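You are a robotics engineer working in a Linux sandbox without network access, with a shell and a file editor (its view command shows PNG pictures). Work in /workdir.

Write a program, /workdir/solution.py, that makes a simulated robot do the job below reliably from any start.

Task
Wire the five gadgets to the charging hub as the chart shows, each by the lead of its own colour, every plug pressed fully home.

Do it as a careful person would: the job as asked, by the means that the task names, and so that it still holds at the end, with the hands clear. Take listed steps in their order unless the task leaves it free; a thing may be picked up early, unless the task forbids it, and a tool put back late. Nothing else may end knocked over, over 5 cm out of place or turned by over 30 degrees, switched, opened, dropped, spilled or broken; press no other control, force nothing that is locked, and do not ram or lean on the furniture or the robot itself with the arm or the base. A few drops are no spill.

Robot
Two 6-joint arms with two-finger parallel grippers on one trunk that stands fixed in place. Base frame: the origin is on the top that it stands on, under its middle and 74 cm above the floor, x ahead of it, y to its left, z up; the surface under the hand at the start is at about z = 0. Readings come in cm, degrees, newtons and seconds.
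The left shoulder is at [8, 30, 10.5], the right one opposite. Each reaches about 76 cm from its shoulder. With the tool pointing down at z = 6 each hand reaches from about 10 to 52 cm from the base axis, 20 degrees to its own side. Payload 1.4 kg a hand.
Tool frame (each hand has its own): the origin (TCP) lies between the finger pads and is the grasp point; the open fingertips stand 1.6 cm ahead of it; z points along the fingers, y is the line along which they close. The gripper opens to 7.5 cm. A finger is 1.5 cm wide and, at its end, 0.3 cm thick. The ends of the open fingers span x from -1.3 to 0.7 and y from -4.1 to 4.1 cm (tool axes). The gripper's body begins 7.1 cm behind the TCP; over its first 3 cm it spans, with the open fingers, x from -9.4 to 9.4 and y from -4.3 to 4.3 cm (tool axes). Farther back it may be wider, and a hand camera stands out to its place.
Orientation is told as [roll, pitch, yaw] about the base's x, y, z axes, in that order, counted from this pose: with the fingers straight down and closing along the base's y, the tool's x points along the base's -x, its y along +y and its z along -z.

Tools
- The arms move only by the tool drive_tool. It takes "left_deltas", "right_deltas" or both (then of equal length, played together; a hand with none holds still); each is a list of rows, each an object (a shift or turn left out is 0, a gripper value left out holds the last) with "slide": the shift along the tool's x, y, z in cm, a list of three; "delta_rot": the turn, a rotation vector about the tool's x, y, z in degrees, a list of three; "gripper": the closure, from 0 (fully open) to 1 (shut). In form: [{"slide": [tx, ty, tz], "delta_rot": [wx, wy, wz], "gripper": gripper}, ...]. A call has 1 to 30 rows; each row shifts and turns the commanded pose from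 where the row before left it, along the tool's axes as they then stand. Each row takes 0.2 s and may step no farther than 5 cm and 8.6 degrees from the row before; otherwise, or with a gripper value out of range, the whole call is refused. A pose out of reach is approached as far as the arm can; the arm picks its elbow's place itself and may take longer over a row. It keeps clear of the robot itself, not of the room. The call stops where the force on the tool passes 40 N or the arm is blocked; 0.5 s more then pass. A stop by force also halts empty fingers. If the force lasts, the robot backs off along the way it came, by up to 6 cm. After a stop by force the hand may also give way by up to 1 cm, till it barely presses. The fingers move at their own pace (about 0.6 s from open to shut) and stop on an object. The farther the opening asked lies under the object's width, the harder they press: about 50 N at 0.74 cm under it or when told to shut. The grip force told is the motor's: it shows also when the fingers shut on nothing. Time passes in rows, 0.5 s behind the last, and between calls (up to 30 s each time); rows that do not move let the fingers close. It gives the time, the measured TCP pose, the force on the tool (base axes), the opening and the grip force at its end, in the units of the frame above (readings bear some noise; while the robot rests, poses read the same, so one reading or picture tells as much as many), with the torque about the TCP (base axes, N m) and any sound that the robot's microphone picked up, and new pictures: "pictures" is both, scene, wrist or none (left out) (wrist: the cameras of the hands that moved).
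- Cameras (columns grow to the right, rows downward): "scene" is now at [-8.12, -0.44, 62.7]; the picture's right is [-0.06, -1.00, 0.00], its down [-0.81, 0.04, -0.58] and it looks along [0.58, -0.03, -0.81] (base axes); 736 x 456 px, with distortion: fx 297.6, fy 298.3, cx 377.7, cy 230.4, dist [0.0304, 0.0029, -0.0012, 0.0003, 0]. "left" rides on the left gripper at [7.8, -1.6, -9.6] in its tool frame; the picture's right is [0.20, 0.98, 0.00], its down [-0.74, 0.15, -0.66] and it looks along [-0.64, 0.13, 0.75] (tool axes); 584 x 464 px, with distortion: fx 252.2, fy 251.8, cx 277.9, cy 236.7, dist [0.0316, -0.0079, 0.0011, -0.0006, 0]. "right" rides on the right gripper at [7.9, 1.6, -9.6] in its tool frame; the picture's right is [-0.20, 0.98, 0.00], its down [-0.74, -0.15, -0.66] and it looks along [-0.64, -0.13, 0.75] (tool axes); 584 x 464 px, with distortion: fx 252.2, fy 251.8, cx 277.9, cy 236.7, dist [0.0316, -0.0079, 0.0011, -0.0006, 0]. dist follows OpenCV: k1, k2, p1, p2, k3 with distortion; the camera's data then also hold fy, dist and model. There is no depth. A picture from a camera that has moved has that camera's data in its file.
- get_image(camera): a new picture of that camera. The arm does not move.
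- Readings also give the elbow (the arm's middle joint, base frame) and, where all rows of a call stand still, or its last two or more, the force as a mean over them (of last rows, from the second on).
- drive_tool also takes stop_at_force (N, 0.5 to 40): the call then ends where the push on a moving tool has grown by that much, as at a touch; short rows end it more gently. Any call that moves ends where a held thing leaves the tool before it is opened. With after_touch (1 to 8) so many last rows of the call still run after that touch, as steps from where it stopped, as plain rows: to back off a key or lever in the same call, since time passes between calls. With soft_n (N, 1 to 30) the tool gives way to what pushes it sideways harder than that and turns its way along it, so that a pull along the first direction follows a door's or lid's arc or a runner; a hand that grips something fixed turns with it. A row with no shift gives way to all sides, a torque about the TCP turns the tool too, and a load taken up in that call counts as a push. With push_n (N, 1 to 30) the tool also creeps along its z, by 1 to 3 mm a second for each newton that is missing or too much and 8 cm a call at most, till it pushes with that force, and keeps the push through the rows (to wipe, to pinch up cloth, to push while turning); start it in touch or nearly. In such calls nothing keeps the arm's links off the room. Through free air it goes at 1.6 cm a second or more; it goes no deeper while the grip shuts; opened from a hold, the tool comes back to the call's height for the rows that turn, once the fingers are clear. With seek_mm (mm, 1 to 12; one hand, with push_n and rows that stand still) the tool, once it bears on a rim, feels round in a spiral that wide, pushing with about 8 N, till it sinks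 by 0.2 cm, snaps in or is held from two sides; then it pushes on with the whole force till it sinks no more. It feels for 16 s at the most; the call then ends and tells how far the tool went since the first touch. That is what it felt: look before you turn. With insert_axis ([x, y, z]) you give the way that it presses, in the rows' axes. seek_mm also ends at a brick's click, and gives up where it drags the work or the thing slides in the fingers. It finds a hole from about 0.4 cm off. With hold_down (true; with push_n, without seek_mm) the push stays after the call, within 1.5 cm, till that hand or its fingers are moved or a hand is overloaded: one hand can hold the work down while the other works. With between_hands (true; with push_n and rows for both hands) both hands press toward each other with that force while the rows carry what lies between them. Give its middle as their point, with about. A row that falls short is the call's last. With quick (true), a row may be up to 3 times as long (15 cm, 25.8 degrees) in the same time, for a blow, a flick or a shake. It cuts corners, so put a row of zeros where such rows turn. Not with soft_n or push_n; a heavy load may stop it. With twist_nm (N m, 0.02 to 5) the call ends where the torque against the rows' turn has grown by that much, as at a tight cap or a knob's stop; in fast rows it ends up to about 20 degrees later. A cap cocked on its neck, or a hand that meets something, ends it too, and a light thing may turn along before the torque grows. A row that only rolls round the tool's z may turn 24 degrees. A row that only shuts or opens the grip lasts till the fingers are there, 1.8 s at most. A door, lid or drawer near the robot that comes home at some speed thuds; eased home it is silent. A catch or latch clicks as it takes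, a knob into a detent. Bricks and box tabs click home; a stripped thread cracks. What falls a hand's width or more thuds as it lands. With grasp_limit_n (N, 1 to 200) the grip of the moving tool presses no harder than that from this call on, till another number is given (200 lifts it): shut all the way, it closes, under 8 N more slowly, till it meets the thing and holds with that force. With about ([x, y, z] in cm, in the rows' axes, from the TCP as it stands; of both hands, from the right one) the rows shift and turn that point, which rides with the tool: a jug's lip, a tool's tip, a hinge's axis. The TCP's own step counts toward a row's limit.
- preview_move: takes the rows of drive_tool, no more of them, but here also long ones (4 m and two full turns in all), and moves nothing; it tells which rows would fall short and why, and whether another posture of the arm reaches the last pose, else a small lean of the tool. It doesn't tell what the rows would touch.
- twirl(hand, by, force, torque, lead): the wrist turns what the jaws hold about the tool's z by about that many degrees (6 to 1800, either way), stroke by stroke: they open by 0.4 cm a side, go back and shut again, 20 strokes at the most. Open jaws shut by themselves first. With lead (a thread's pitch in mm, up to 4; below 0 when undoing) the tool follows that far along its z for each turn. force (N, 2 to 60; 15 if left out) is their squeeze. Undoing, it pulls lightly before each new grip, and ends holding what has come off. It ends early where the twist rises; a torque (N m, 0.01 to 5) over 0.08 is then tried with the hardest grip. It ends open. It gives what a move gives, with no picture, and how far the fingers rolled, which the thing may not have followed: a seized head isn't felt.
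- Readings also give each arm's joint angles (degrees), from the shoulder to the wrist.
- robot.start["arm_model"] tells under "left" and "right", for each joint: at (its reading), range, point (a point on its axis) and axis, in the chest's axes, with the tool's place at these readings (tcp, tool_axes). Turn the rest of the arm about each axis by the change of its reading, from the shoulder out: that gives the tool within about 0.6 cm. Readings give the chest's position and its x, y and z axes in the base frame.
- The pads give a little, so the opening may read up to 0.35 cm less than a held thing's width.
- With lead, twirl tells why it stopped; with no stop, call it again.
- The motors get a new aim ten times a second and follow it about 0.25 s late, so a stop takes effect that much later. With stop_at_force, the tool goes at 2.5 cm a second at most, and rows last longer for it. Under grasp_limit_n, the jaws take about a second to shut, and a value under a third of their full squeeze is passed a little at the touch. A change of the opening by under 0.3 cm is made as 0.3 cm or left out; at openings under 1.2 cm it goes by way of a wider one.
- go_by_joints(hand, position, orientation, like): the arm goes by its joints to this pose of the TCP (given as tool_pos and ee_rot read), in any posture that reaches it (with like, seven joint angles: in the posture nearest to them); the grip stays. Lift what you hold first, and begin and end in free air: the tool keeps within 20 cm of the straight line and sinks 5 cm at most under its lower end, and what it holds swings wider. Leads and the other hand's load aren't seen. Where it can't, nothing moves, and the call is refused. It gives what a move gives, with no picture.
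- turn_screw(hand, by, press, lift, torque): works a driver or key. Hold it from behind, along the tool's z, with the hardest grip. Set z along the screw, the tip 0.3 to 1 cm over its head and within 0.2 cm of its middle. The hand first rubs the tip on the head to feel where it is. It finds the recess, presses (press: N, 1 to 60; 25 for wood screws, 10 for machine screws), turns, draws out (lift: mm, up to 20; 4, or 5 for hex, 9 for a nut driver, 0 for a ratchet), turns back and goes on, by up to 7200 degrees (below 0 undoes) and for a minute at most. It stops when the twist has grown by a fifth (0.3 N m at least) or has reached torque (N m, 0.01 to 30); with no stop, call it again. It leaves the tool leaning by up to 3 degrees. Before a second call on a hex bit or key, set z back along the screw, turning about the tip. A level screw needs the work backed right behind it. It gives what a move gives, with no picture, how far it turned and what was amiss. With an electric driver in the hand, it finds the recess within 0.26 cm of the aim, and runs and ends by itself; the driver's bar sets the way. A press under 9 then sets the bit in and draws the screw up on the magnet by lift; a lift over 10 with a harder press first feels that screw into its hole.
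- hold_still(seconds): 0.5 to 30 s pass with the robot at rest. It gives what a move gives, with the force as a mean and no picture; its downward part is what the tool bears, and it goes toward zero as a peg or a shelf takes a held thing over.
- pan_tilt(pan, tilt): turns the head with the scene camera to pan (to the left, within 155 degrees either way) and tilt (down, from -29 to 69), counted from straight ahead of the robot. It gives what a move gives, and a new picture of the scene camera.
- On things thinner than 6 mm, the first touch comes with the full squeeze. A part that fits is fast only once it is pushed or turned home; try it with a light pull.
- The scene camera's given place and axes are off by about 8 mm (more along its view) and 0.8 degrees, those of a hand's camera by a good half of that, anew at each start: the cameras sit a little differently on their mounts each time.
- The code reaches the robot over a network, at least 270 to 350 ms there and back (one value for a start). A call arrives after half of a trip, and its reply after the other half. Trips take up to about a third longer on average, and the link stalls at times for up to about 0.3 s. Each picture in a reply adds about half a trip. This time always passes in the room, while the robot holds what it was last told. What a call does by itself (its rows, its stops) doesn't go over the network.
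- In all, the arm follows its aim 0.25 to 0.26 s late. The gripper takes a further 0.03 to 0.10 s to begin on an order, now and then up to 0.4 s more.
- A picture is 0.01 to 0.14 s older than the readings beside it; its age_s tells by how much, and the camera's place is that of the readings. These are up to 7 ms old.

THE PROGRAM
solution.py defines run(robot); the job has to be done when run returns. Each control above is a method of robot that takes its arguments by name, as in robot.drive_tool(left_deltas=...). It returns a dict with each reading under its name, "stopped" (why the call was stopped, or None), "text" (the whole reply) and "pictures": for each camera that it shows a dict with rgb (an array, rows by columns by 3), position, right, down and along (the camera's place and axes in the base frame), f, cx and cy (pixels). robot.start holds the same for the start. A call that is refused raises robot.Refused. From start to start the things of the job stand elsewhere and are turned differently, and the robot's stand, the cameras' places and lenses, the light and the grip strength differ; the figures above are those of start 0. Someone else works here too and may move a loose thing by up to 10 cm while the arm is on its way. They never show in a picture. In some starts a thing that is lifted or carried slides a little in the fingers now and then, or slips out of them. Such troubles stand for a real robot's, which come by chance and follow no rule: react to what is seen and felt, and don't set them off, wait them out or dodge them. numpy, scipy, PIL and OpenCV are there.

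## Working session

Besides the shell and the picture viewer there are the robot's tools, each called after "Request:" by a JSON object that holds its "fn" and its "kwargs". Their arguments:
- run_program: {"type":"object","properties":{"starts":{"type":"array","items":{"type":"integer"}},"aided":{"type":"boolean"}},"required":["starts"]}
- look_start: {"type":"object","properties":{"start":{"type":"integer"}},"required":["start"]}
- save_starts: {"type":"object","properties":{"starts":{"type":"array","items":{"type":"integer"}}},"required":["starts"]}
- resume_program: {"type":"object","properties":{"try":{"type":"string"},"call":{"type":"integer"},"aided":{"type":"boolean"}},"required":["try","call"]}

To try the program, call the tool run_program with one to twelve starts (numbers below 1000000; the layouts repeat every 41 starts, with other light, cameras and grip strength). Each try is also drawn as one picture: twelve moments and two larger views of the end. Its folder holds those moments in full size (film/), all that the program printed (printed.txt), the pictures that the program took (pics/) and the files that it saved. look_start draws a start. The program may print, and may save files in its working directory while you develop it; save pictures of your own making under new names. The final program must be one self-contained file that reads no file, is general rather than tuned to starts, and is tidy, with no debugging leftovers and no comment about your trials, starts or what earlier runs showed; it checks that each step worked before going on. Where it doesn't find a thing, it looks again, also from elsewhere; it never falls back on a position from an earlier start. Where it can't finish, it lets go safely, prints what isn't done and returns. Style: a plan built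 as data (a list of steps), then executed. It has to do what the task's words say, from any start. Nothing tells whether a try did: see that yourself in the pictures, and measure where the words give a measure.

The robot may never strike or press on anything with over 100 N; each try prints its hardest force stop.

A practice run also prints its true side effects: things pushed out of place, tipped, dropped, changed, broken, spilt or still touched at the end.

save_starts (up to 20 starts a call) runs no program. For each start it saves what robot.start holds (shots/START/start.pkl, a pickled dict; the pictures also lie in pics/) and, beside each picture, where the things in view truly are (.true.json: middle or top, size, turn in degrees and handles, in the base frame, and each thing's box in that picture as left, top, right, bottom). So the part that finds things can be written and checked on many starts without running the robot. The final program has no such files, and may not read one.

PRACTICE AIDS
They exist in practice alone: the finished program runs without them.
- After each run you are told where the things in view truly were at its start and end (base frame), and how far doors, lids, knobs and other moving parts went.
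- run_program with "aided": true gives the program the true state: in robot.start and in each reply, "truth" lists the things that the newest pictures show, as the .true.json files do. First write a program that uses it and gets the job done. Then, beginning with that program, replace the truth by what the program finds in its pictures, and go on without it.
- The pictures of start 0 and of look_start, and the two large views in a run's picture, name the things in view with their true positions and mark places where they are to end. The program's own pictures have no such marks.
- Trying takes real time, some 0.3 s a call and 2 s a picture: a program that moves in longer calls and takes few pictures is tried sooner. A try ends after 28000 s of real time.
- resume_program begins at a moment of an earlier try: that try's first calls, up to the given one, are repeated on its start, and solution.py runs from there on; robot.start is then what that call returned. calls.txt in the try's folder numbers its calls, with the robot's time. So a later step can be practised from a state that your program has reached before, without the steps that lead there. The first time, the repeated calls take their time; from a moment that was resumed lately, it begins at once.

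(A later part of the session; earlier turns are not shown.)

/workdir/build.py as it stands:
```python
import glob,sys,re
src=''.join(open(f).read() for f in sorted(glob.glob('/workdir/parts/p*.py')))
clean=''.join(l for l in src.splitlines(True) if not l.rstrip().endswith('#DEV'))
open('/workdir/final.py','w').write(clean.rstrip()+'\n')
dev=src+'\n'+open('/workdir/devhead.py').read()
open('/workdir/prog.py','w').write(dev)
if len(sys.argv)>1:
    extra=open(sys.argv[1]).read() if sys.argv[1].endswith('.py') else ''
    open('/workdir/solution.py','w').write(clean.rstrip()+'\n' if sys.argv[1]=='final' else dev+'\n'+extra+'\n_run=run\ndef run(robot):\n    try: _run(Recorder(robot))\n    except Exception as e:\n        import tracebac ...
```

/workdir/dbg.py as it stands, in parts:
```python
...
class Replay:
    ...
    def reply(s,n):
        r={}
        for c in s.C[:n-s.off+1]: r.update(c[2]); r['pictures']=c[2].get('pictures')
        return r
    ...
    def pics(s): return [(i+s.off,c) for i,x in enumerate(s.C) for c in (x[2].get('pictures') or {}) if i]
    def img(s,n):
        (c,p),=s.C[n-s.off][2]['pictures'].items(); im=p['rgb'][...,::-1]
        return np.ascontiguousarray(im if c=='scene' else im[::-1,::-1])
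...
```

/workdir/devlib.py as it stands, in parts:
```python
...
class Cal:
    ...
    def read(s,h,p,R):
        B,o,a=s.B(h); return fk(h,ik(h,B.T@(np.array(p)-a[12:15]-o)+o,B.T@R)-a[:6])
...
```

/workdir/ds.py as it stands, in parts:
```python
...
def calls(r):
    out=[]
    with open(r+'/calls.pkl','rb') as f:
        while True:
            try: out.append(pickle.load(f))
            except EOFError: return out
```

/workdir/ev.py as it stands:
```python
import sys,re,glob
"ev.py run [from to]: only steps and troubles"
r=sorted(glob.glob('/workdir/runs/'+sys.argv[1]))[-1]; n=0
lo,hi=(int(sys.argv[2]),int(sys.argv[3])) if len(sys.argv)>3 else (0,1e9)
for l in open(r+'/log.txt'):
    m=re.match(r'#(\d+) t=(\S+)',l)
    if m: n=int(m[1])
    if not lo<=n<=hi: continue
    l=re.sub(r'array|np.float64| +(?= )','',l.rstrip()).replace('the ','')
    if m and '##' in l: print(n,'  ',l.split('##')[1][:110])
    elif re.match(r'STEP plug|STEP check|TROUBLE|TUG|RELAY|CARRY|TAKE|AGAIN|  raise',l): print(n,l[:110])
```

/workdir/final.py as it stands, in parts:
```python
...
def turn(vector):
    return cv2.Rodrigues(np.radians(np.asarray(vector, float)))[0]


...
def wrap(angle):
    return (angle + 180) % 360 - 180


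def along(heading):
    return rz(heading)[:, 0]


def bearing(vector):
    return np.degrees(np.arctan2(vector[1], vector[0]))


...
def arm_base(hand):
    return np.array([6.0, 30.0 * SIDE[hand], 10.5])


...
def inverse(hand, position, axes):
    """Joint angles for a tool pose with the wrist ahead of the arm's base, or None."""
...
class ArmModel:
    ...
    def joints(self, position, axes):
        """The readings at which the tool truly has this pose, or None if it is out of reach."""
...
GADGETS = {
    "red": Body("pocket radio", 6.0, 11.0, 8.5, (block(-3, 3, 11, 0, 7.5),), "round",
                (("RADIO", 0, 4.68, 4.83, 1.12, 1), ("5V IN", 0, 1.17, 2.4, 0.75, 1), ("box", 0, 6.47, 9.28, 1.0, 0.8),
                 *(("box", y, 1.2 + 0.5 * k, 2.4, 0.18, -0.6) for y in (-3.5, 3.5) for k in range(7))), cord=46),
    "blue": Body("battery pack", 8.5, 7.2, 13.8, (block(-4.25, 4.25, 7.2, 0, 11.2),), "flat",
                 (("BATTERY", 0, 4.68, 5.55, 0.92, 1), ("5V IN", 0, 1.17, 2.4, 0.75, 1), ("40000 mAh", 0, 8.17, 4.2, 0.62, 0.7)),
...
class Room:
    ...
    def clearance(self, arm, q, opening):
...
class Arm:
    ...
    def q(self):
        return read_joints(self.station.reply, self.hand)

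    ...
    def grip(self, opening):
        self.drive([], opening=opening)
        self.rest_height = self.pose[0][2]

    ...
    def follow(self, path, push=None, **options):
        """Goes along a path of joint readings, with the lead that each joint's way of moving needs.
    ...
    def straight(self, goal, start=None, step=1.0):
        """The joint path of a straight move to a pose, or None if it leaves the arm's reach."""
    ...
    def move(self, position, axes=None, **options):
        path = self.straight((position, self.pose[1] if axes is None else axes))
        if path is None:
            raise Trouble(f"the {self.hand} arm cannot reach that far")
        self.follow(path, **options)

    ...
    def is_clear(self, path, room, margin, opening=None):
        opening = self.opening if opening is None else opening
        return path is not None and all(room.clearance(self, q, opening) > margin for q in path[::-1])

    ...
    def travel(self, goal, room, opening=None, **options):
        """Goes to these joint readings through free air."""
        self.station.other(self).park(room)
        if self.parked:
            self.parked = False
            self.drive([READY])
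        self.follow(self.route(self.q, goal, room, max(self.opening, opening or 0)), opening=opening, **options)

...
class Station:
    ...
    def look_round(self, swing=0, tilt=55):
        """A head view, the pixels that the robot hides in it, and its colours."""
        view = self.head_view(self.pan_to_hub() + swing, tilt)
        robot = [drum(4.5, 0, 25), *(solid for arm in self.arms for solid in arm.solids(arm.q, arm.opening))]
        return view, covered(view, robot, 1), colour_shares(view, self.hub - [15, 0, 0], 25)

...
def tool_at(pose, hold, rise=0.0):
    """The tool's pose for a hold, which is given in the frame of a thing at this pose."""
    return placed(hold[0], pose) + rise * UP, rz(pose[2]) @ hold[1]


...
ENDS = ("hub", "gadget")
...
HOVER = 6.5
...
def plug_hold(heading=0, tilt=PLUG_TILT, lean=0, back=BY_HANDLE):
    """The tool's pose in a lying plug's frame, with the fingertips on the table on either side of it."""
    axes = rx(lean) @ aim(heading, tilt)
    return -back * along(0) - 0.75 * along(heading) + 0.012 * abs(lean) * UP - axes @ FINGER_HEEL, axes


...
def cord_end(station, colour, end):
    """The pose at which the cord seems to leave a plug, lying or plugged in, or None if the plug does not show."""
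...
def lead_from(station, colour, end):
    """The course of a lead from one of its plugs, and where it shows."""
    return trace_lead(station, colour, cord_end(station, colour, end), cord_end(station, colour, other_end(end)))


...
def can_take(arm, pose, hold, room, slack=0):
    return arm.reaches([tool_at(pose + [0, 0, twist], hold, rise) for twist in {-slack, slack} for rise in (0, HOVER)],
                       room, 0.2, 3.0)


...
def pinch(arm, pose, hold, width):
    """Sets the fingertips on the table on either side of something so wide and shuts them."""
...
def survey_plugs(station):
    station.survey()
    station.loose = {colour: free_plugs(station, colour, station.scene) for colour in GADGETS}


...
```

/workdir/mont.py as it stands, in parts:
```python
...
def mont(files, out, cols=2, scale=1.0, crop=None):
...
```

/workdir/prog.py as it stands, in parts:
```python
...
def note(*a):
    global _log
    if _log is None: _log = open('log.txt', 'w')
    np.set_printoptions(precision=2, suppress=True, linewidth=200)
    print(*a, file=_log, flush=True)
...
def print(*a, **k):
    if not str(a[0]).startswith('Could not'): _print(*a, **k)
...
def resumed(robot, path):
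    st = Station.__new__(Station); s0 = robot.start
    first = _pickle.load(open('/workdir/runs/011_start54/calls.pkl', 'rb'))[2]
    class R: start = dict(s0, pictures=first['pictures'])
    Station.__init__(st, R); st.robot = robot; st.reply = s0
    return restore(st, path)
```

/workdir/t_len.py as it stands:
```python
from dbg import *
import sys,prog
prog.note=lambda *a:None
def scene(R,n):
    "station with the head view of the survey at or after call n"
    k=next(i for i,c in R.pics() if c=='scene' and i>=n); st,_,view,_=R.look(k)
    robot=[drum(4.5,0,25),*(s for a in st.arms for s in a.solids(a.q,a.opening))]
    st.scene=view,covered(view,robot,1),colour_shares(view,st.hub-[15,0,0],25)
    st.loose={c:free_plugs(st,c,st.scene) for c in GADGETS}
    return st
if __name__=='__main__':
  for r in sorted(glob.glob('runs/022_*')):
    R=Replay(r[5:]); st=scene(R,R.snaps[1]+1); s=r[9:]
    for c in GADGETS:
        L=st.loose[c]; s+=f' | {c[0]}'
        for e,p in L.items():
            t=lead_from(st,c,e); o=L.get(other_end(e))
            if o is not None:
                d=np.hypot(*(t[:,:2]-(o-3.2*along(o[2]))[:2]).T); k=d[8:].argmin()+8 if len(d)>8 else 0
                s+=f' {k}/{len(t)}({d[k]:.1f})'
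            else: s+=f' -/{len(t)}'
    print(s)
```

View /workdir/v/a.png

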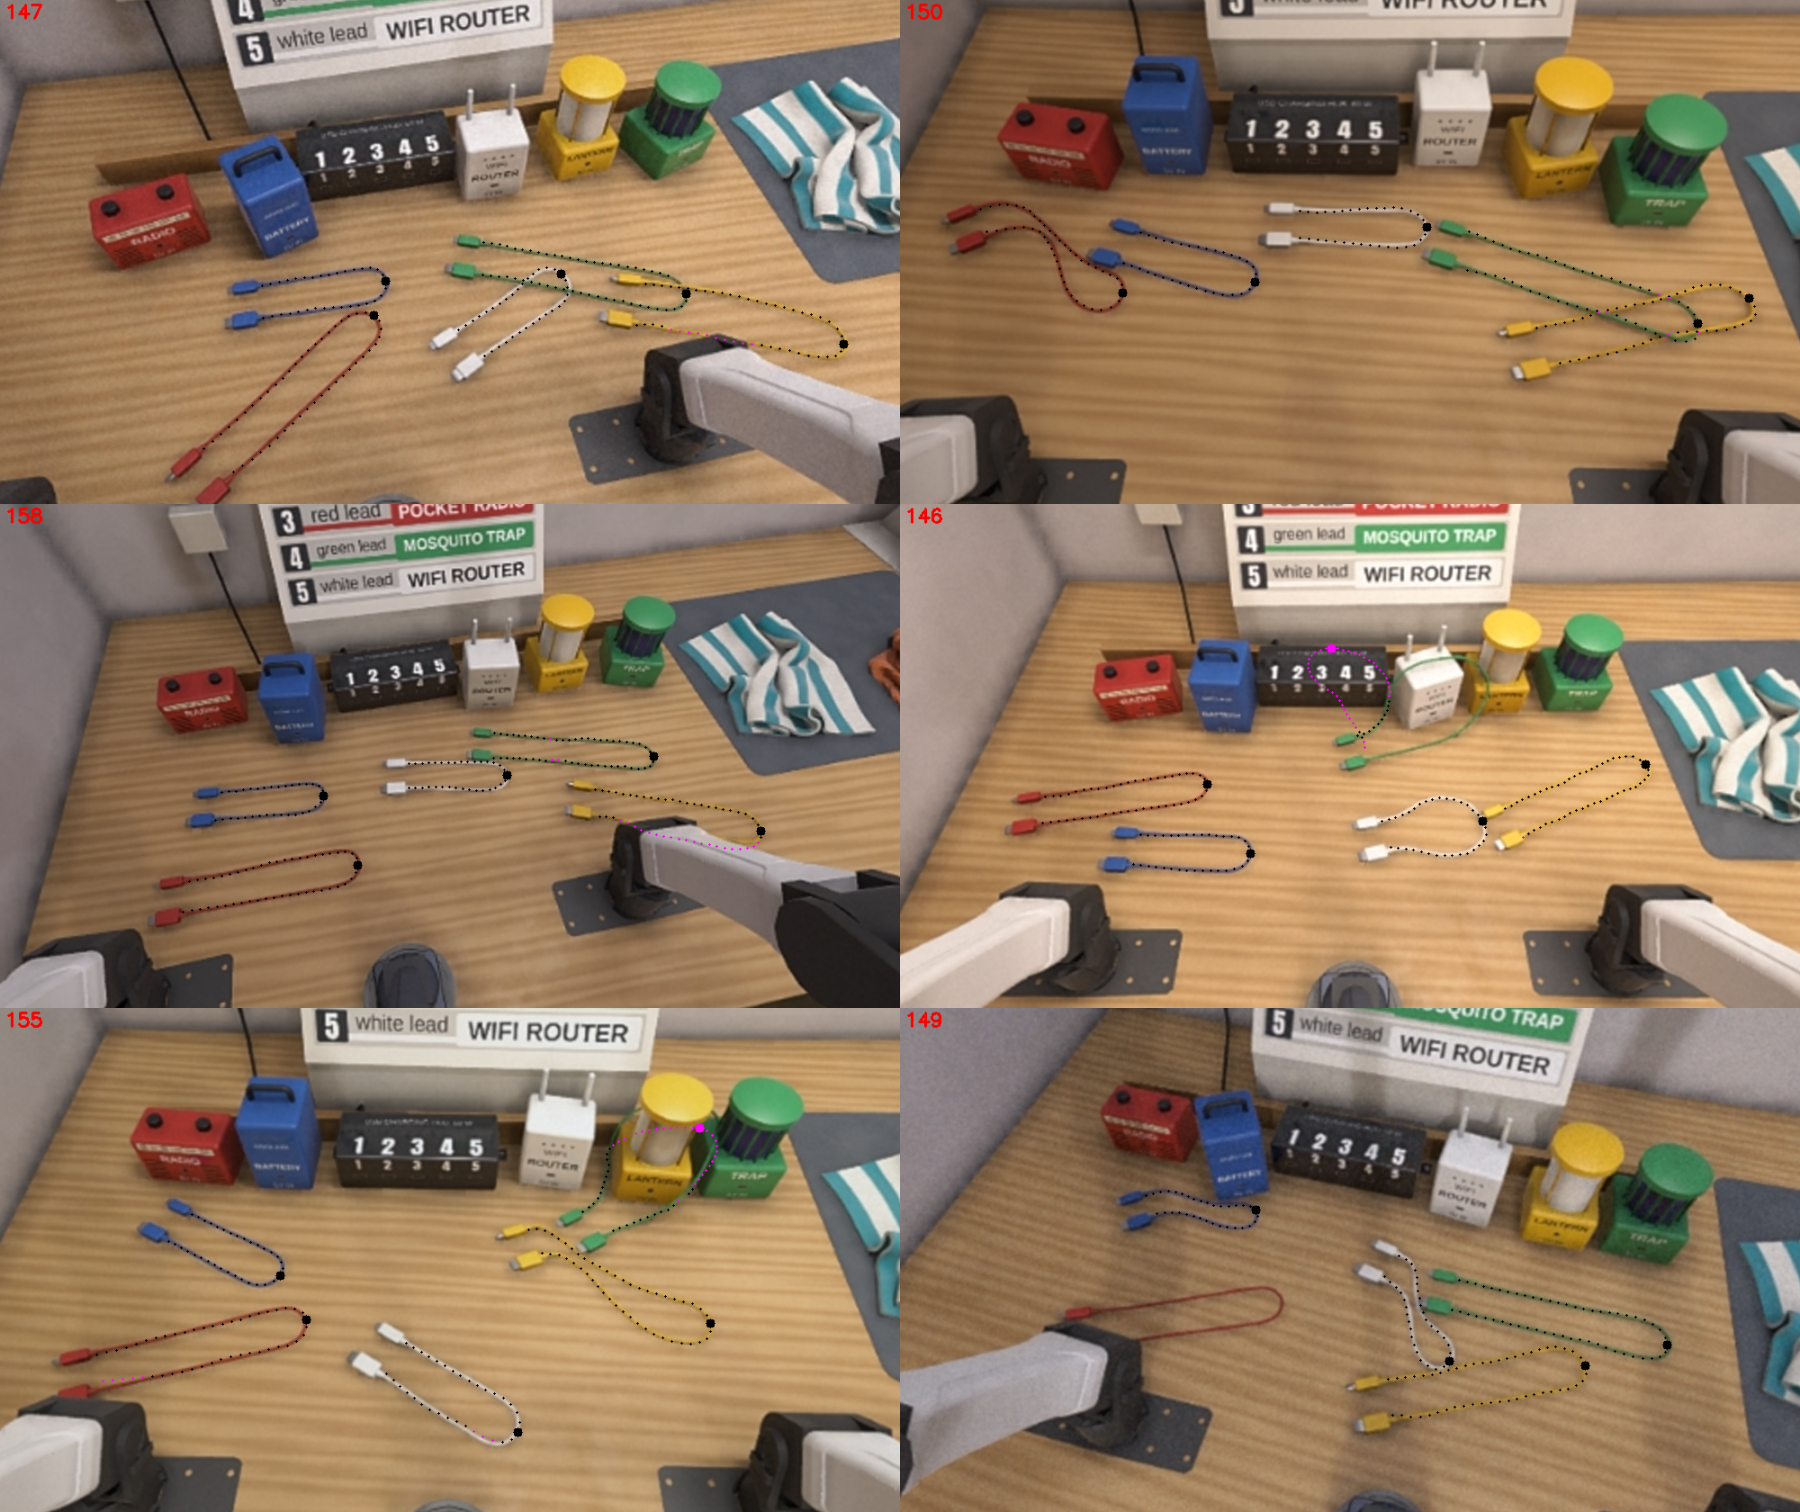

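```bash
cd /workdir && cat > exp1.py <<'EOF'
def find_bend(station, colour):
    end = next(end for end in ENDS[::-1] if cord_end(station, colour, end) is not None)
    course, shown = lead_from(station, colour, end)
    k = len(course) // 2
    side = np.sign(course[k + 4, 2] - course[k - 4, 2])
    return np.r_[course[k, :2], wrap(course[k - 1:k + 2, 2].mean() + 90 * side)]


def laying(colour, goal):
    "the bend's poses and heights while the lead is laid with its plugs at the goal"
    length = GADGETS[colour].cord / 2 + 2
    return [(goal + (2.5 - out * length) * along(goal[2]), rise * length + 0.1) for out, rise in
            ((0, 1.12), (0.35, 0.88), (0.7, 0.52), (1.0, 0.12), (1 + 2.5 / length, 0.03), (1 + 2.5 / length, 0))]


def lay_out(station, colour, goal):
    survey_plugs(station)
    bend = find_bend(station, colour)
    room = station.room(floor=-5)
    for arm, heading in itertools.product(station.arms, (90, -90)):
        hold = plug_hold(heading, 0, 0, 0)
        stops = [tool_at(bend, hold, 0), tool_at(bend, hold, 1.12 * (GADGETS[colour].cord / 2 + 2)), *(tool_at(p, hold, r) for p, r in laying(colour, goal))]
        legs = [arm.straight(b, a) for a, b in zip(stops, stops[1:])]
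        if can_take(arm, bend, hold, room) and all(arm.is_clear(leg, room, 0.3, 2.0) for leg in legs):
            break
    else:
        note('NO PLAN', colour, bend, goal); return
    note('LAY', colour, bend, goal, arm.hand, heading)
    if not hasattr(station.robot, '_r'): return
    arm.travel(arm.model.joints(*tool_at(bend, hold, HOVER)), station.room(), opening=2.2, look=True)
    pinch(arm, bend, hold, 0.4)
    arm.follow(legs[0], step=1.5, look=True)
    station.look_round()
    arm.follow(legs[1], step=1.5, still=3, look=True)
    station.look_round()
    arm.follow(sum(legs[2:], []), step=1.2, look=True)
    arm.grip(2.2)
    arm.move(*tool_at(laying(colour, goal)[-1][0], hold, HOVER), step=2.0)
    survey_plugs(station)
    note('RESULT', {e: p - goal for e, p in station.loose[colour].items()})


def run(robot):
    station = resumed(robot, '/workdir/runs/022_start150/state68.pkl')
    y = station.hub[1]
    for colour, goal in (('white', (35, y - 12, 0)), ('yellow', (34, y - 18, -30)), ('green', (35, y - 24, -30)), ('red', (36, y + 22, 30))):
        lay_out(station, colour, np.array(goal, float))
EOF
ls runs/022_start150/state* | head -8; python3 build.py exp1.py
```

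```text
runs/022_start150/state108.pkl
runs/022_start150/state122.pkl
runs/022_start150/state137.pkl
runs/022_start150/state151.pkl
runs/022_start150/state180.pkl
runs/022_start150/state202.pkl
runs/022_start150/state223.pkl
runs/022_start150/state241.pkl
```

```bash
cd /workdir && ls runs/022_start150/state* | tr '\n' ' '; grep -n "SNAP" runs/022_start150/log.txt | head -6
```

```text
runs/022_start150/state108.pkl runs/022_start150/state122.pkl runs/022_start150/state137.pkl runs/022_start150/state151.pkl runs/022_start150/state180.pkl runs/022_start150/state202.pkl runs/022_start150/state223.pkl runs/022_start150/state241.pkl runs/022_start150/state262.pkl runs/022_start150/state285.pkl runs/022_start150/state297.pkl runs/022_start150/state309.pkl runs/022_start150/state331.pkl runs/022_start150/state345.pkl runs/022_start150/state359.pkl runs/022_start150/state383.pkl runs/022_start150/state406.pkl runs/022_start150/state42.pkl runs/022_start150/state429.pkl runs/022_start150/state43.pkl runs/022_start150/state430.pkl runs/022_start150/state431.pkl runs/022_start150/state432.pkl runs/022_start150/state444.pkl runs/022_start150/state457.pkl runs/022_start150/state458.pkl runs/022_start150/state459.pkl runs/022_start150/state475.pkl runs/022_start150/state491.pkl runs/022_start150/state529.pkl runs/022_start150/state542.pkl runs/022_start150/state67.pkl runs/022_start150/state68.pkl runs/022_start150/state8.pkl runs/022_start150/state91.pkl 17:SNAP 8
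88:SNAP 42
101:SNAP 43
167:SNAP 67
181:SNAP 68
252:SNAP 91
```

Request:
{"fn": "resume_program", "kwargs": {"try": "runs/022_start150", "call": 68, "aided": true}}

```text
start 150: the program ran to its end; ended at 204 s after 4 calls; force stops 0; side effects: none; picture: runs/023_start150/film.png
truly, at the start (base frame, cm): red lead middle [31.8, 32.4, 0.2]; red wide plug middle [32.7, 42.1, 0.5], turned 32.0 degrees; red small plug middle [36.5, 44.5, 0.6], turned 32.0 degrees; blue lead middle [30.2, 16.8, 0.2]; blue wide plug middle [30.9, 26.9, 0.5], turned -17.0 degrees; blue small plug middle [35.1, 25.5, 0.5], turned -17.0 degrees; white lead middle [35.8, -1.8, 0.2]; white wide plug middle [33.6, 8.1, 0.5], turned 0.0 degrees; white small plug middle [38.0, 8.0, 0.5], turned 0.0 degrees; yellow lead middle [24.3, -31.2, 0.4]; yellow wide plug middle [18.7, -18.3, 0.5], turned 15.0 degrees; yellow small plug middle [23.0, -17.2, 0.6], turned 14.0 degrees; green lead middle [28.1, -24.6, 0.3]; green wide plug middle [31.4, -10.1, 0.5], turned -21.0 degrees; green small plug middle [35.5, -11.6, 0.5], turned -21.0 degrees; pocket radio middle [44.1, 33.7, 4.3], turned -99.0 degrees
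truly, at the end (base frame, cm): red lead middle [31.8, 32.4, 0.2]; red wide plug middle [32.7, 42.1, 0.5], turned 32.0 degrees; red small plug middle [36.5, 44.5, 0.6], turned 32.0 degrees; blue lead middle [30.2, 16.8, 0.2]; blue wide plug middle [30.9, 26.9, 0.5], turned -17.0 degrees; blue small plug middle [35.1, 25.5, 0.5], turned -17.0 degrees; white lead middle [35.8, -1.8, 0.2]; white wide plug middle [33.6, 8.1, 0.5], turned 0.0 degrees; white small plug middle [38.0, 8.0, 0.5], turned 0.0 degrees; yellow lead middle [24.3, -31.2, 0.4]; yellow wide plug middle [18.7, -18.3, 0.5], turned 15.0 degrees; yellow small plug middle [23.0, -17.2, 0.6], turned 14.0 degrees; green lead middle [28.1, -24.6, 0.3]; green wide plug middle [31.4, -10.1, 0.5], turned -21.0 degrees; green small plug middle [35.5, -11.6, 0.5], turned -21.0 degrees
```

```bash
cd /workdir && grep "NO PLAN" runs/023_start150/log.txt; cat > t.py <<'EOF'
from t_len import *
exec(open('exp1.py').read())
R=Replay('022_start150'); st=scene(R,69); y=st.hub[1]; room=st.room(floor=-5)
for colour, goal in (('white', (35, y - 12, 0)), ('yellow', (34, y - 18, -30)), ('green', (35, y - 24, -30)), ('red', (36, y + 22, 30))):
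    goal=np.array(goal,float); bend=find_bend(st,colour); print(colour,bend)
    for arm, heading in itertools.product(st.arms, (90, -90)):
        hold = plug_hold(heading, 0, 0, 0)
        stops = [tool_at(bend, hold, 0), tool_at(bend, hold, 1.12 * (GADGETS[colour].cord / 2 + 2)), *(tool_at(p, hold, r) for p, r in laying(colour, goal))]
        print(' ',arm.hand,heading,[ (None if (q:=arm.model.joints(*s)) is None else round(float(room.clearance(arm,q,2)),1)) for s in stops], [None if (q:=inverse(arm.hand,*s)) is None else q.round().tolist() for s in stops[1:3]])
EOF
python3 t.py
```

```text
NO PLAN white [35.88 -8.35 90.25] [35.   -7.39  0.  ]
NO PLAN yellow [ 27.27 -41.81  99.47] [ 34.   -13.39 -30.  ]
NO PLAN green [ 24.18 -35.98  85.21] [ 35.   -19.39 -30.  ]
NO PLAN red [26.76 24.2  93.76] [36.   26.61 30.  ]
white [36.18 -8.83 99.48]
  left 90 [None, None, None, None, None, None, None, None] [None, None]
  left -90 [None, None, None, None, None, 4.4, 3.3, 3.3] [None, None]
  right 90 [None, None, None, None, 12.2, 7.3, 5.6, 5.1] [[38.0, 17.0, 63.0, 100.0, -0.0, -151.0], None]
  right -90 [-1.1, None, None, None, None, None, None, None] [None, [30.0, 28.0, 48.0, 105.0, -0.0, 120.0]]
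yellow [ 26.96 -41.94 109.49]
  left 90 [None, None, None, None, None, None, None, None] [None, None]
  left -90 [None, None, None, None, None, 1.4, 0.1, 0.1] [None, None]
  right 90 [None, None, None, None, 9.2, 3.2, 0.8, 0.8] [[-38.0, 4.0, 55.0, 121.0, -0.0, 122.0], None]
  right -90 [5.0, None, None, None, None, None, None, None] [[-23.0, 20.0, 33.0, 127.0, -0.0, -42.0], None]
green [ 24.18 -35.98  87.13]
  left 90 [None, None, None, None, None, None, None, None] [None, None]
  left -90 [None, None, None, None, None, 0.4, -0.9, -0.9] [None, None]
  right 90 [None, None, None, None, 7.1, 4.4, 2.2, 2.2] [[-23.0, -5.0, 55.0, 129.0, -0.0, 160.0], None]
  right -90 [1.5, None, None, None, None, None, None, None] [[-15.0, 17.0, 30.0, 133.0, -0.0, -13.0], None]
red [26.76 24.28 93.74]
  left 90 [None, None, None, None, None, None, None, None] [[-20.0, -7.0, 69.0, 118.0, -0.0, 156.0], None]
  left -90 [4.2, None, None, None, 7.2, 0.9, 2.1, 2.1] [[-12.0, 11.0, 49.0, 119.0, -0.0, -16.0], None]
  right 90 [None, None, None, None, None, None, 0.2, 0.2] [None, None]
  right -90 [None, None, None, None, None, None, None, None] [None, None]
```

```bash
cd /workdir && cat > exp1.py <<'EOF'
def find_bend(station, colour):
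    end = next(end for end in ENDS[::-1] if cord_end(station, colour, end) is not None)
    course, shown = lead_from(station, colour, end)
    k = len(course) // 2
    side = np.sign(course[k + 4, 2] - course[k - 4, 2])
    return np.r_[course[k, :2], wrap(course[k - 1:k + 2, 2].mean() + 90 * side)]


def laying(colour, goal):
    "the bend's poses and heights while the lead is laid with its plugs at the goal"
    length = GADGETS[colour].cord / 2 + 2
    return [np.r_[goal + (2.5 - out * length) * along(goal[2]), rise * length + 0.1] for out, rise in
            ((0, 1.12), (0.35, 0.88), (0.7, 0.52), (1.0, 0.12), (1 + 2.5 / length, 0.03), (1 + 2.5 / length, 0))]


def hanging_path(arm, hold, stops):
    """The joint path of a hand that holds a cord, through stops (x, y, heading, height).  Up high it may lean outward."""
    path = []
    for a, b in zip(stops, stops[1:]):
        for stop in np.linspace(a, b, int(np.linalg.norm((b - a) / [2, 2, 6, 2])) + 2)[1:]:
            position, axes = tool_at(stop, hold, stop[3])
            spot = np.r_[stop[:2], stop[3]]
            leans = (turn(-lean * along(bearing(spot - arm_base(arm.hand)) + 90)) for lean in np.arange(0, min(6 + 3 * stop[3], 60), 3))
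            joints = (arm.model.joints(spot + lean @ (position - spot), lean @ axes) for lean in leans)
            path.append(next((q for q in joints if q is not None), None))
            if path[-1] is None:
                return None
    return path


def lay_out(station, colour, goal0):
    bend = find_bend(station, colour)
    room = station.room(floor=-5)
    for dh, tilt, arm, heading in itertools.product((0, 15, 30, 45), (0, 20, 42), station.arms, (90, -90)):
        goal = goal0 + [0, 0, dh]
        hold = plug_hold(heading, tilt, 0, 0)
        lay = laying(colour, goal)
        legs = [hanging_path(arm, hold, stops) for stops in ([np.r_[bend, 0], np.r_[bend, lay[0][3]]], [np.r_[bend, lay[0][3]], lay[0]], lay)]
        if can_take(arm, bend, hold, room) and all(arm.is_clear(leg, room, 0.3, 2.0) for leg in legs):
            break
    else:
        note('NO PLAN', colour, bend, goal); return
    note('LAY', colour, bend, goal, arm.hand, heading, tilt)
    if not hasattr(station.robot, '_r'): return
    arm.travel(arm.model.joints(*tool_at(bend, hold, HOVER)), station.room(), opening=2.2, look=True)
    pinch(arm, bend, hold, 0.4)
    arm.follow(legs[0], step=1.5, look=True)
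    station.look_round()
    arm.follow(legs[1], step=1.5, still=3, look=True)
    station.look_round()
    arm.follow(legs[2], step=1.2, look=True)
    arm.grip(2.2)
    arm.move(*tool_at(lay[-1], hold, HOVER), step=2.0)
    survey_plugs(station)
    note('RESULT', {e: p - goal for e, p in station.loose[colour].items()})


def run(robot):
    station = resumed(robot, '/workdir/runs/022_start150/state68.pkl')
    y = station.hub[1]
    survey_plugs(station)
    for colour, goal in (('white', (35, y - 12, 0)), ('yellow', (34, y - 18, -30)), ('green', (35, y - 24, -30)), ('red', (36, y + 22, 30))):
        lay_out(station, colour, np.array(goal, float))
EOF
cat > t.py <<'EOF'
from t_len import *
note=print
exec(open('exp1.py').read())
R=Replay('022_start150'); st=scene(R,69); y=st.hub[1]; room=st.room(floor=-5)
for colour, goal in (('white', (35, y - 12, 0)), ('yellow', (34, y - 18, -30)), ('green', (35, y - 24, -30)), ('red', (36, y + 22, 30))):
    lay_out(st,colour,np.array(goal,float))
EOF
time python3 t.py; python3 build.py exp1.py
```

```text
LAY white [36.18 -8.83 99.48] [35.   -7.39  0.  ] left -90 20
NO PLAN yellow [ 26.96 -41.94 109.49] [ 34.   -13.39  15.  ]
NO PLAN green [ 24.18 -35.98  87.13] [ 35.   -19.39  15.  ]
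LAY red [26.76 24.28 93.74] [36.   26.61 30.  ] left -90 0
real	0m3.696s
user	0m3.782s
sys	0m0.108s
```

```bash
cd /workdir && cat > t.py <<'EOF'
from t_len import *
note=print
exec(open('exp1.py').read())
R=Replay('022_start150'); st=scene(R,69); y=st.hub[1]; room=st.room(floor=-5)
for colour, goal in (('yellow', (34, y - 18, -30)), ('green', (35, y - 24, 0))):
    bend=find_bend(st,colour); goal=np.array(goal,float); arm=st.arms[1]
    for tilt,heading in itertools.product((0,20,42),(90,-90)):
        hold = plug_hold(heading, tilt, 0, 0); lay = laying(colour, goal)
        legs = [hanging_path(arm, hold, stops) for stops in ([np.r_[bend, 0], np.r_[bend, lay[0][3]]], [np.r_[bend, lay[0][3]], lay[0]], lay)]
        print(colour,tilt,heading,can_take(arm,bend,hold,room),[l and round(float(min(room.clearance(arm,q,2) for q in l)),1) for l in legs], [inverse(arm.hand,*tool_at(p,hold,0)).round() for p in (bend,lay[-1]) if inverse(arm.hand,*tool_at(p,hold,0)) is not None])
EOF
time python3 t.py
```

```text
yellow 0 90 False [None, None, 0.8] [array([-38.,  -7., 137.,  50.,  -0., 122.]), array([ 77.,  20., 107.,  54.,  -0.,  17.])]
yellow 0 -90 True [6.6, None, None] [array([-23.,   6., 125.,  50.,  -0., -42.]), array([  83.,    3.,  127.,   50.,   -0., -157.])]
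yellow 20 90 False [None, None, 0.9] [array([-26.,   6., 123.,  65.,  14., 136.]), array([ 81.,   2., 128.,  32.,   7.,  20.])]
yellow 20 -90 True [4.8, None, None] [array([-34.,  -8., 137.,  39., -16., -52.]), array([  78.,   20.,  105.,   73.,   -6., -163.])]
yellow 42 90 False [None, None, -1.3] [array([-17.,  24., 107.,  85.,  23., 151.]), array([ 88., -14., 150.,   5.,  18.,  21.])]
yellow 42 -90 True [2.4, None, None] [array([-51., -15., 147.,  31., -39., -64.]), array([  75.,   42.,   79.,  100.,  -10., -169.])]
green 0 90 False [None, None, -5.1] [array([-23., -24., 148.,  55.,  -0., 160.]), array([ 86., -23., 148.,  55.,  -0.,  -4.])]
green 0 -90 True [1.5, 8.7, None] [array([-15.,  -3., 133.,  50.,  -0., -13.]), array([ 81., -52., 158.,  74.,  -0., 171.])]
green 20 90 False [None, None, -7.0] [array([-17.,  -2., 132.,  70.,   5., 167.]), array([ 83., -54., 158.,  56.,  -2.,  -6.])]
green 20 -90 False [-1.9, None, None] [array([-20., -25., 149.,  37.,  -6., -16.]), array([ 86., -23., 147.,  75.,   2., 176.])]
green 42 90 False [None, None, None] [array([-13.,  20., 114.,  87.,   7., 172.]), array([ 56., -91., 164.,  70., -22., -27.])]
green 42 -90 False [-4.0, None, None] [array([-31., -52., 165.,  29., -19., -22.]), array([ 87.,   4., 134.,  83.,   2., 178.])]
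real	0m2.504s
user	0m2.542s
sys	0m0.140s
```

```bash
cd /workdir && sed -i "s/(('white', (35, y - 12, 0)), ('yellow', (34, y - 18, -30)), ('green', (35, y - 24, -30)), ('red', (36, y + 22, 30)))/(('white', (35, y - 8, 0)), ('yellow', (34, y - 25, 45)), ('green', (37, y - 17, 60)), ('red', (36, y + 28, 30)))/" exp1.py && cat > t.py <<'EOF'
from t_len import *
note=print
exec(open('exp1.py').read())
R=Replay('022_start150'); st=scene(R,69); y=st.hub[1]; room=st.room(floor=-5)
for colour, goal in (('white', (35, y - 8, 0)), ('yellow', (34, y - 25, 45)), ('green', (37, y - 17, 60)), ('red', (36, y + 28, 30))):
    lay_out(st,colour,np.array(goal,float))
EOF
time python3 t.py; python3 build.py exp1.py
```

```text
LAY white [36.18 -8.83 99.48] [35.   -3.39  0.  ] left -90 20
LAY yellow [ 26.96 -41.94 109.49] [ 34.   -20.39  60.  ] right -90 0
LAY green [ 24.18 -35.98  87.13] [ 37.   -12.39  60.  ] right -90 0
LAY red [26.76 24.28 93.74] [36.   32.61 45.  ] left -90 0
real	0m3.198s
user	0m3.231s
sys	0m0.148s
```

Request:
{"fn": "resume_program", "kwargs": {"try": "runs/022_start150", "call": 68, "aided": true}}

```text
start 150: the program ran to its end; ended at 406 s after 77 calls; force stops 0; side effects: none; picture: runs/024_start150/film.png
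truly, at the start (base frame, cm): red lead middle [31.8, 32.4, 0.2]; red wide plug middle [32.7, 42.1, 0.5], turned 32.0 degrees; red small plug middle [36.5, 44.5, 0.6], turned 32.0 degrees; blue lead middle [30.2, 16.8, 0.2]; blue wide plug middle [30.9, 26.9, 0.5], turned -17.0 degrees; blue small plug middle [35.1, 25.5, 0.5], turned -17.0 degrees; white lead middle [35.8, -1.8, 0.2]; white wide plug middle [33.6, 8.1, 0.5], turned 0.0 degrees; white small plug middle [38.0, 8.0, 0.5], turned 0.0 degrees; yellow lead middle [24.3, -31.2, 0.4]; yellow wide plug middle [18.7, -18.3, 0.5], turned 15.0 degrees; yellow small plug middle [23.0, -17.2, 0.6], turned 14.0 degrees; green lead middle [28.1, -24.6, 0.3]; green wide plug middle [31.4, -10.1, 0.5], turned -21.0 degrees; green small plug middle [35.5, -11.6, 0.5], turned -21.0 degrees; pocket radio middle [44.1, 33.7, 4.3], turned -99.0 degrees
truly, at the end (base frame, cm): red lead middle [26.4, 20.5, 0.5]; red wide plug middle [32.8, 30.1, 0.6], turned -10.0 degrees; red small plug middle [36.9, 28.1, 0.6], turned -6.0 degrees; blue lead middle [30.1, 16.7, 0.2]; blue wide plug middle [30.9, 26.7, 0.5], turned -19.0 degrees; blue small plug middle [35.1, 25.4, 0.5], turned -18.0 degrees; white lead middle [35.8, -1.8, 0.2]; white wide plug middle [33.6, 8.1, 0.5], turned 0.0 degrees; white small plug middle [38.0, 8.0, 0.5], turned 0.0 degrees; yellow lead middle [22.4, -36.9, 0.2]; yellow wide plug middle [31.5, -25.8, 0.5], turned -55.0 degrees; yellow small plug middle [33.4, -28.8, 0.6], turned -39.0 degrees; green lead middle [29.0, -27.0, 0.3]; green wide plug middle [34.8, -12.7, 0.5], turned -32.0 degrees; green small plug middle [38.6, -16.0, 0.5], turned -27.0 degrees
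```

```bash
cd /workdir && grep -E "LAY|RESULT|width|down|##|NO PLAN" runs/024_start150/log.txt | cut -c1-150; python3 - <<'EOF'
from dbg import *
C=calls('/workdir/runs/024_start150'); ims=[]
P=[(i,c,p) for i,x in enumerate(C) if i for c,p in (x[2].get('pictures') or {}).items()]
print([(i,c) for i,c,p in P])
for i,c,p in P:
    if c=='scene':
        im=cv2.resize(np.ascontiguousarray(p['rgb'][20:400,130:630,::-1]),None,fx=.9,fy=.9); cv2.putText(im,str(i),(5,20),0,.7,(0,0,255),2); ims.append(im)
mont(ims[1:],'v/a.png',3,1.3)
EOF
```

```text
LAY white [ 36.22  -8.74 100.62] [35.   -3.39  0.  ] left -90 42
down [ 0.19 -0.17  0.78] [-0.3  0.3  4.1]
width 0.0 0.4
RESULT {'hub': array([-1.09, 12.81, 88.11]), 'gadget': array([ 3.27, 12.61, 84.62])}
LAY yellow [ 27.53 -41.96 117.27] [ 34.   -20.39  60.  ] right -90 0
down [-0.04  0.05 -0.19] [-0.3  0.7  2.2]
width 0.12 0.4
RESULT {'hub': array([-2.14,  0.88, -4.58]), 'gadget': array([ 3.2 , -2.88, -2.18])}
LAY green [ 28.93 -39.3  100.97] [ 37.   -12.39  60.  ] right -90 0
down [-0.06  0.02 -0.21] [-0.4  0.2  3.8]
width 0.12 0.4
RESULT {'hub': array([-1.29,  0.71, -1.06]), 'gadget': array([ 2.47, -2.49,  5.76])}
LAY red [26.76 24.31 94.08] [36.   32.61 45.  ] left -90 0
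down [-0.06  0.04 -0.18] [-0.1  0.8  3.2]
width 0.16 0.4
RESULT {'hub': array([-2.9 , -1.13, 38.94]), 'gadget': array([ 1.17, -3.1 , 38.39])}
[(1, 'scene'), (3, 'left'), (9, 'left'), (10, 'scene'), (12, 'left'), (13, 'scene'), (14, 'left'), (20, 'scene'), (22, 'right'), (27, 'right'), (28, 'scene'), (30, 'right'), (31, 'scene'), (33, 'right'), (39, 'scene'), (41, 'right'), (47, 'right'), (48, 'scene'), (50, 'right'), (51, 'scene'), (53, 'right'), (59, 'scene'), (61, 'left'), (66, 'left'), (67, 'scene'), (68, 'left'), (69, 'scene'), (71, 'left'), (77, 'scene')]
```

View /workdir/v/a.png

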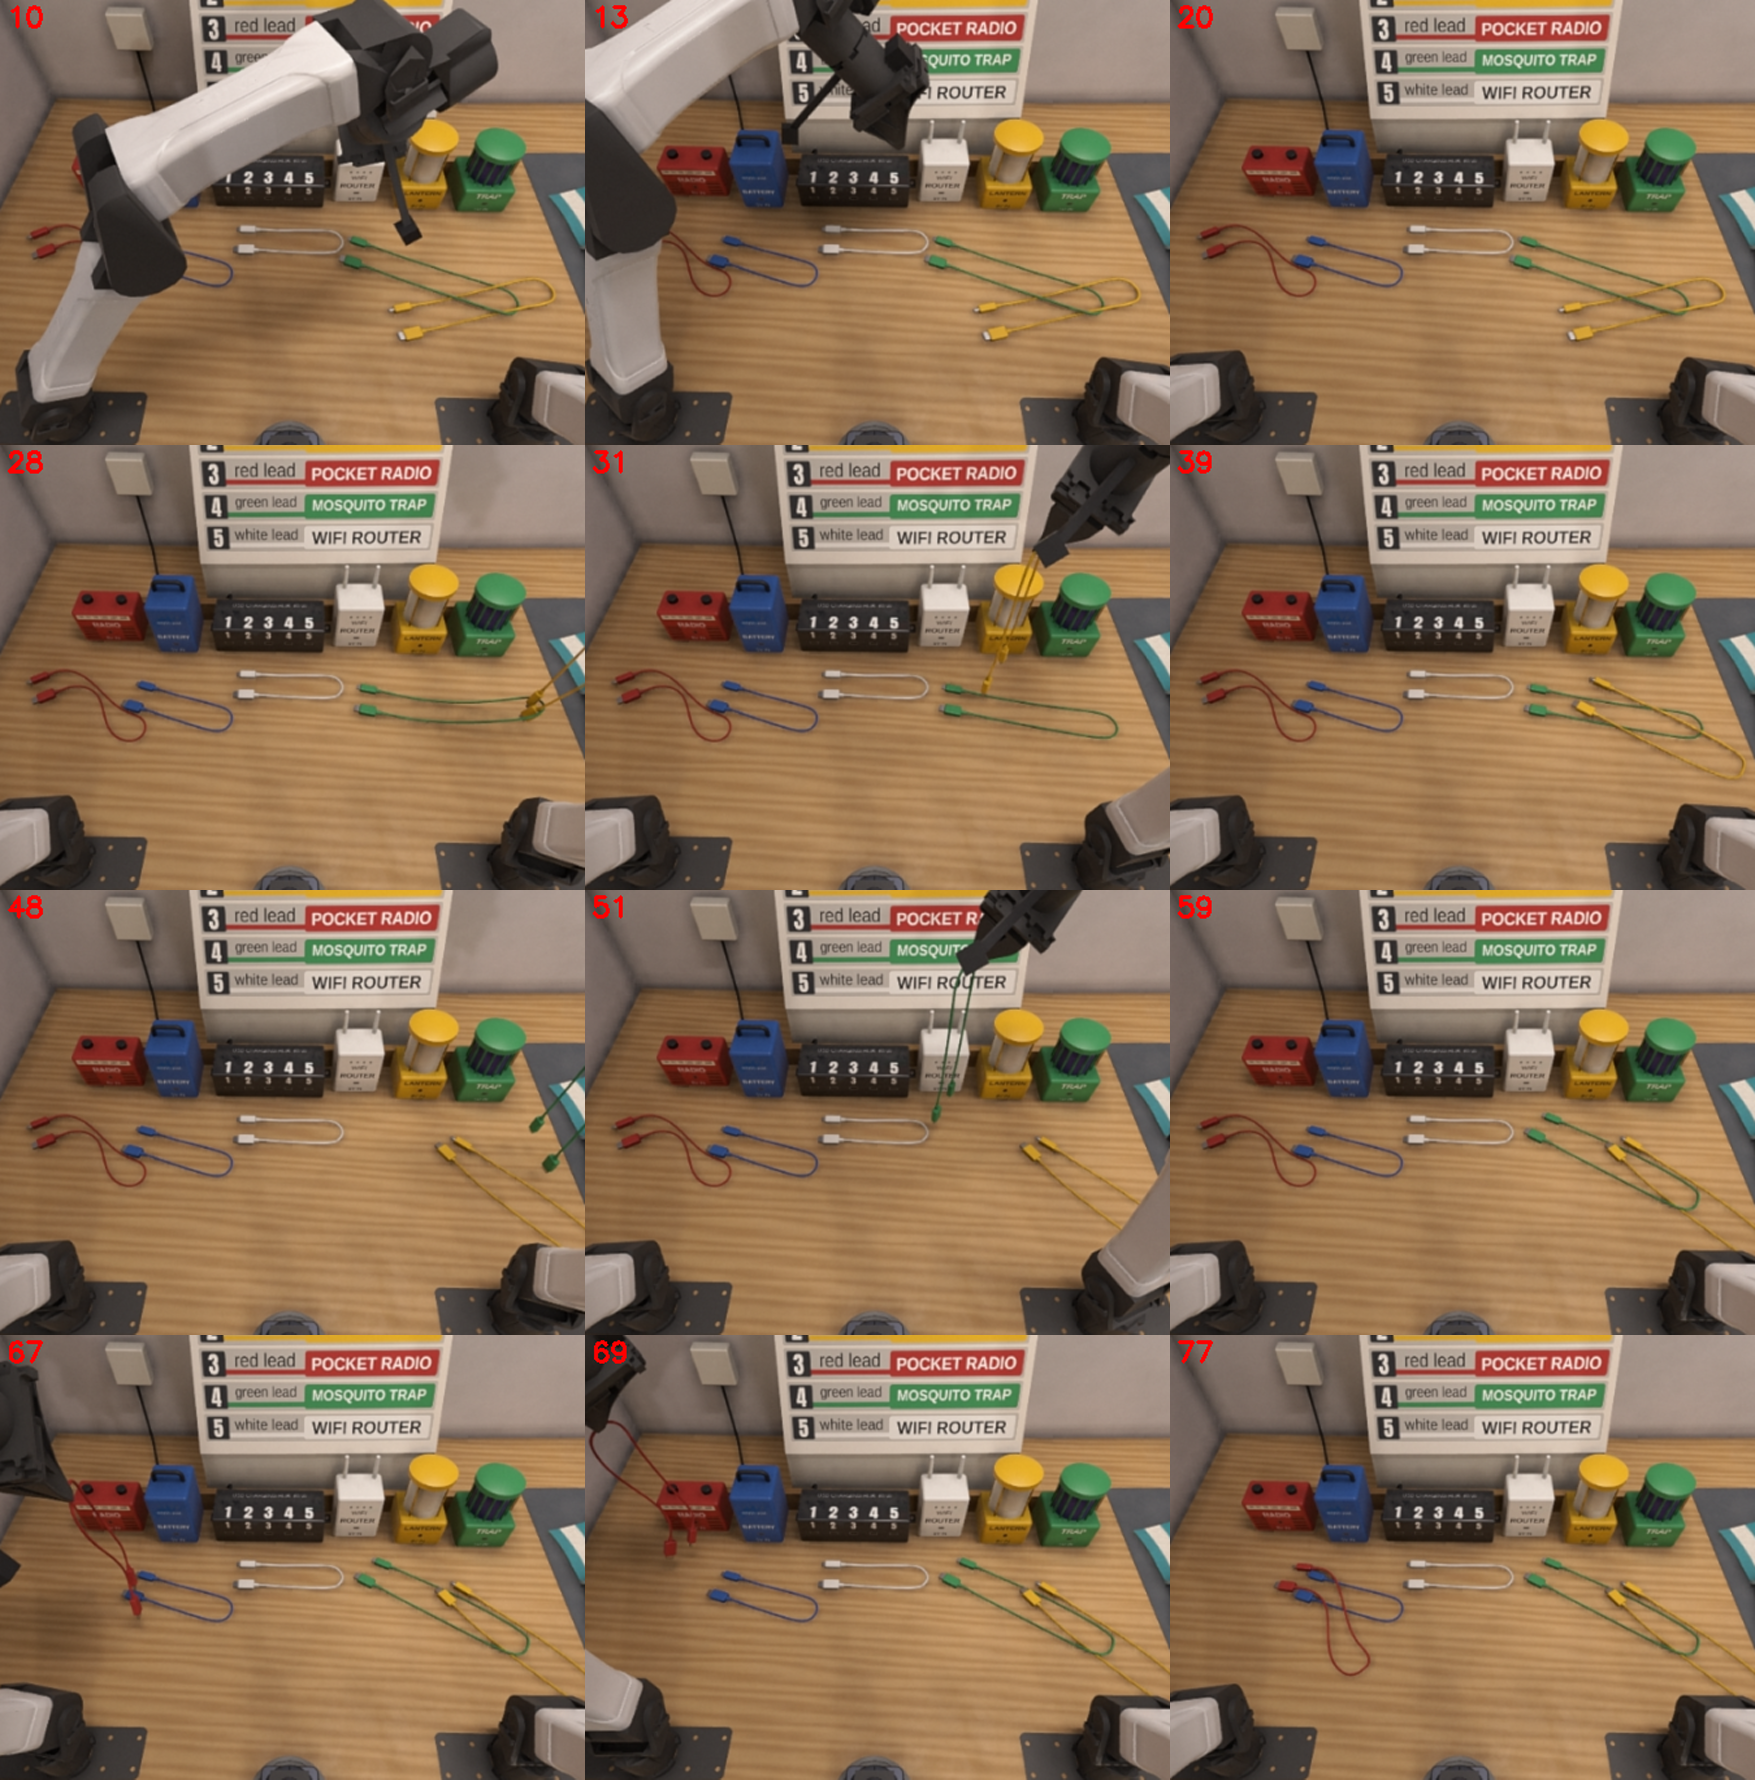

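```bash
cd /workdir && python3 ev.py 022_start161 40 330 | grep -v STEP | head -40 | cut -c1-130; python3 - <<'EOF'
from dbg import *
R=Replay('022_start161'); ims=[]
for n in [i for i,c in R.pics() if c=='scene' and i>60][:13]:
    im=cv2.resize(R.img(n)[120:300,270:510],None,fx=1.8,fy=1.8,interpolation=cv2.INTER_CUBIC); cv2.putText(im,str(n),(5,20),0,.7,(0,0,255),2); ims.append(im)
mont(ims[1:],'v/a.png',4,1)
EOF
```

```text
69 CARRY blue [41.66 59.03 -5.18] [46.25 60.63 0. ] left [ 0.91 0. -0.42]
92 RELAY white gadget [ 35.94 41.35 102.52] [35.35 44.35 0. ] left [-1.99 0. 1.74] [ 0.34 0. -0.94]
107 TAKE white gadget [34.81 44.46 6.27] left
126     ['heard: snap']
133 TUG white hub [ 24.15 36.15 -149.39] [ 28.65 38.75 198.61] [ 5.64 -2.05 0. ] left [ 0. 0. -1.]
147 TUG white hub [ 29.54 33.76 -138.6 ] [ 33.53 37.07 203.4 ] [ 5.64 -2.05 0. ] left [ 0. 0. -1.]
159 TUG white hub [ 32.46 31.98 -132.55] [ 36.17 35.59 209.45] [1.04 5.91 0. ] left [ 0. 0. -1.]
173 TUG white hub [ 31.8 41.25 179.41] [ 36.95 40.92 521.41] [ 1.04 -5.91 0. ] left [-0.34 0. -0.94]
185 TUG white hub [ 31.56 34.9 -162.16] [ 36.52 36.45 191.84] [1.04 5.91 0. ] left [ 0. 0. -1.]
199 TUG white hub [ 32.54 43.64 162.45] [ 37.31 41.66 504.45] [ 1.04 -5.91 0. ] left [-0.34 0. -0.94]
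207 TROUBLE white plug does not lie as it should
213 TUG white hub [ 31.43 38.3 178.27] [ 36.59 37.9 526.27] [ 3. -5.2 0. ] left [-0.67 0. -0.74]
227 TUG white hub [ 32.98 31.83 -159.31] [ 41.06 40.77 344.69] [-7.66 -6.43 0. ] left [ 0.67 0. -0.74]
241 TUG white hub [ 26.99 31.24 -163.27] [ 31.97 32.74 196.73] [3. 5.2 0. ] left [ 0. 0. -1.]
253 TUG white hub [ 29.9 36.23 -175.72] [ 39.05 36.21 196.28] [-3. -5.2 0. ] left [-0.67 0. -0.74]
267 RELAY white hub [ 27.48 28.05 -142.14] [ 32.35 10.05 -60. ] right [-0.05 0.26 1.75] [-0.67 -0.12 -0.73]
284 TAKE white hub [ 31.6 13.05 -96.4 ] left
308     ['heard: snap']
315 TAKE red gadget [14.42 74.15 72.84] left
```

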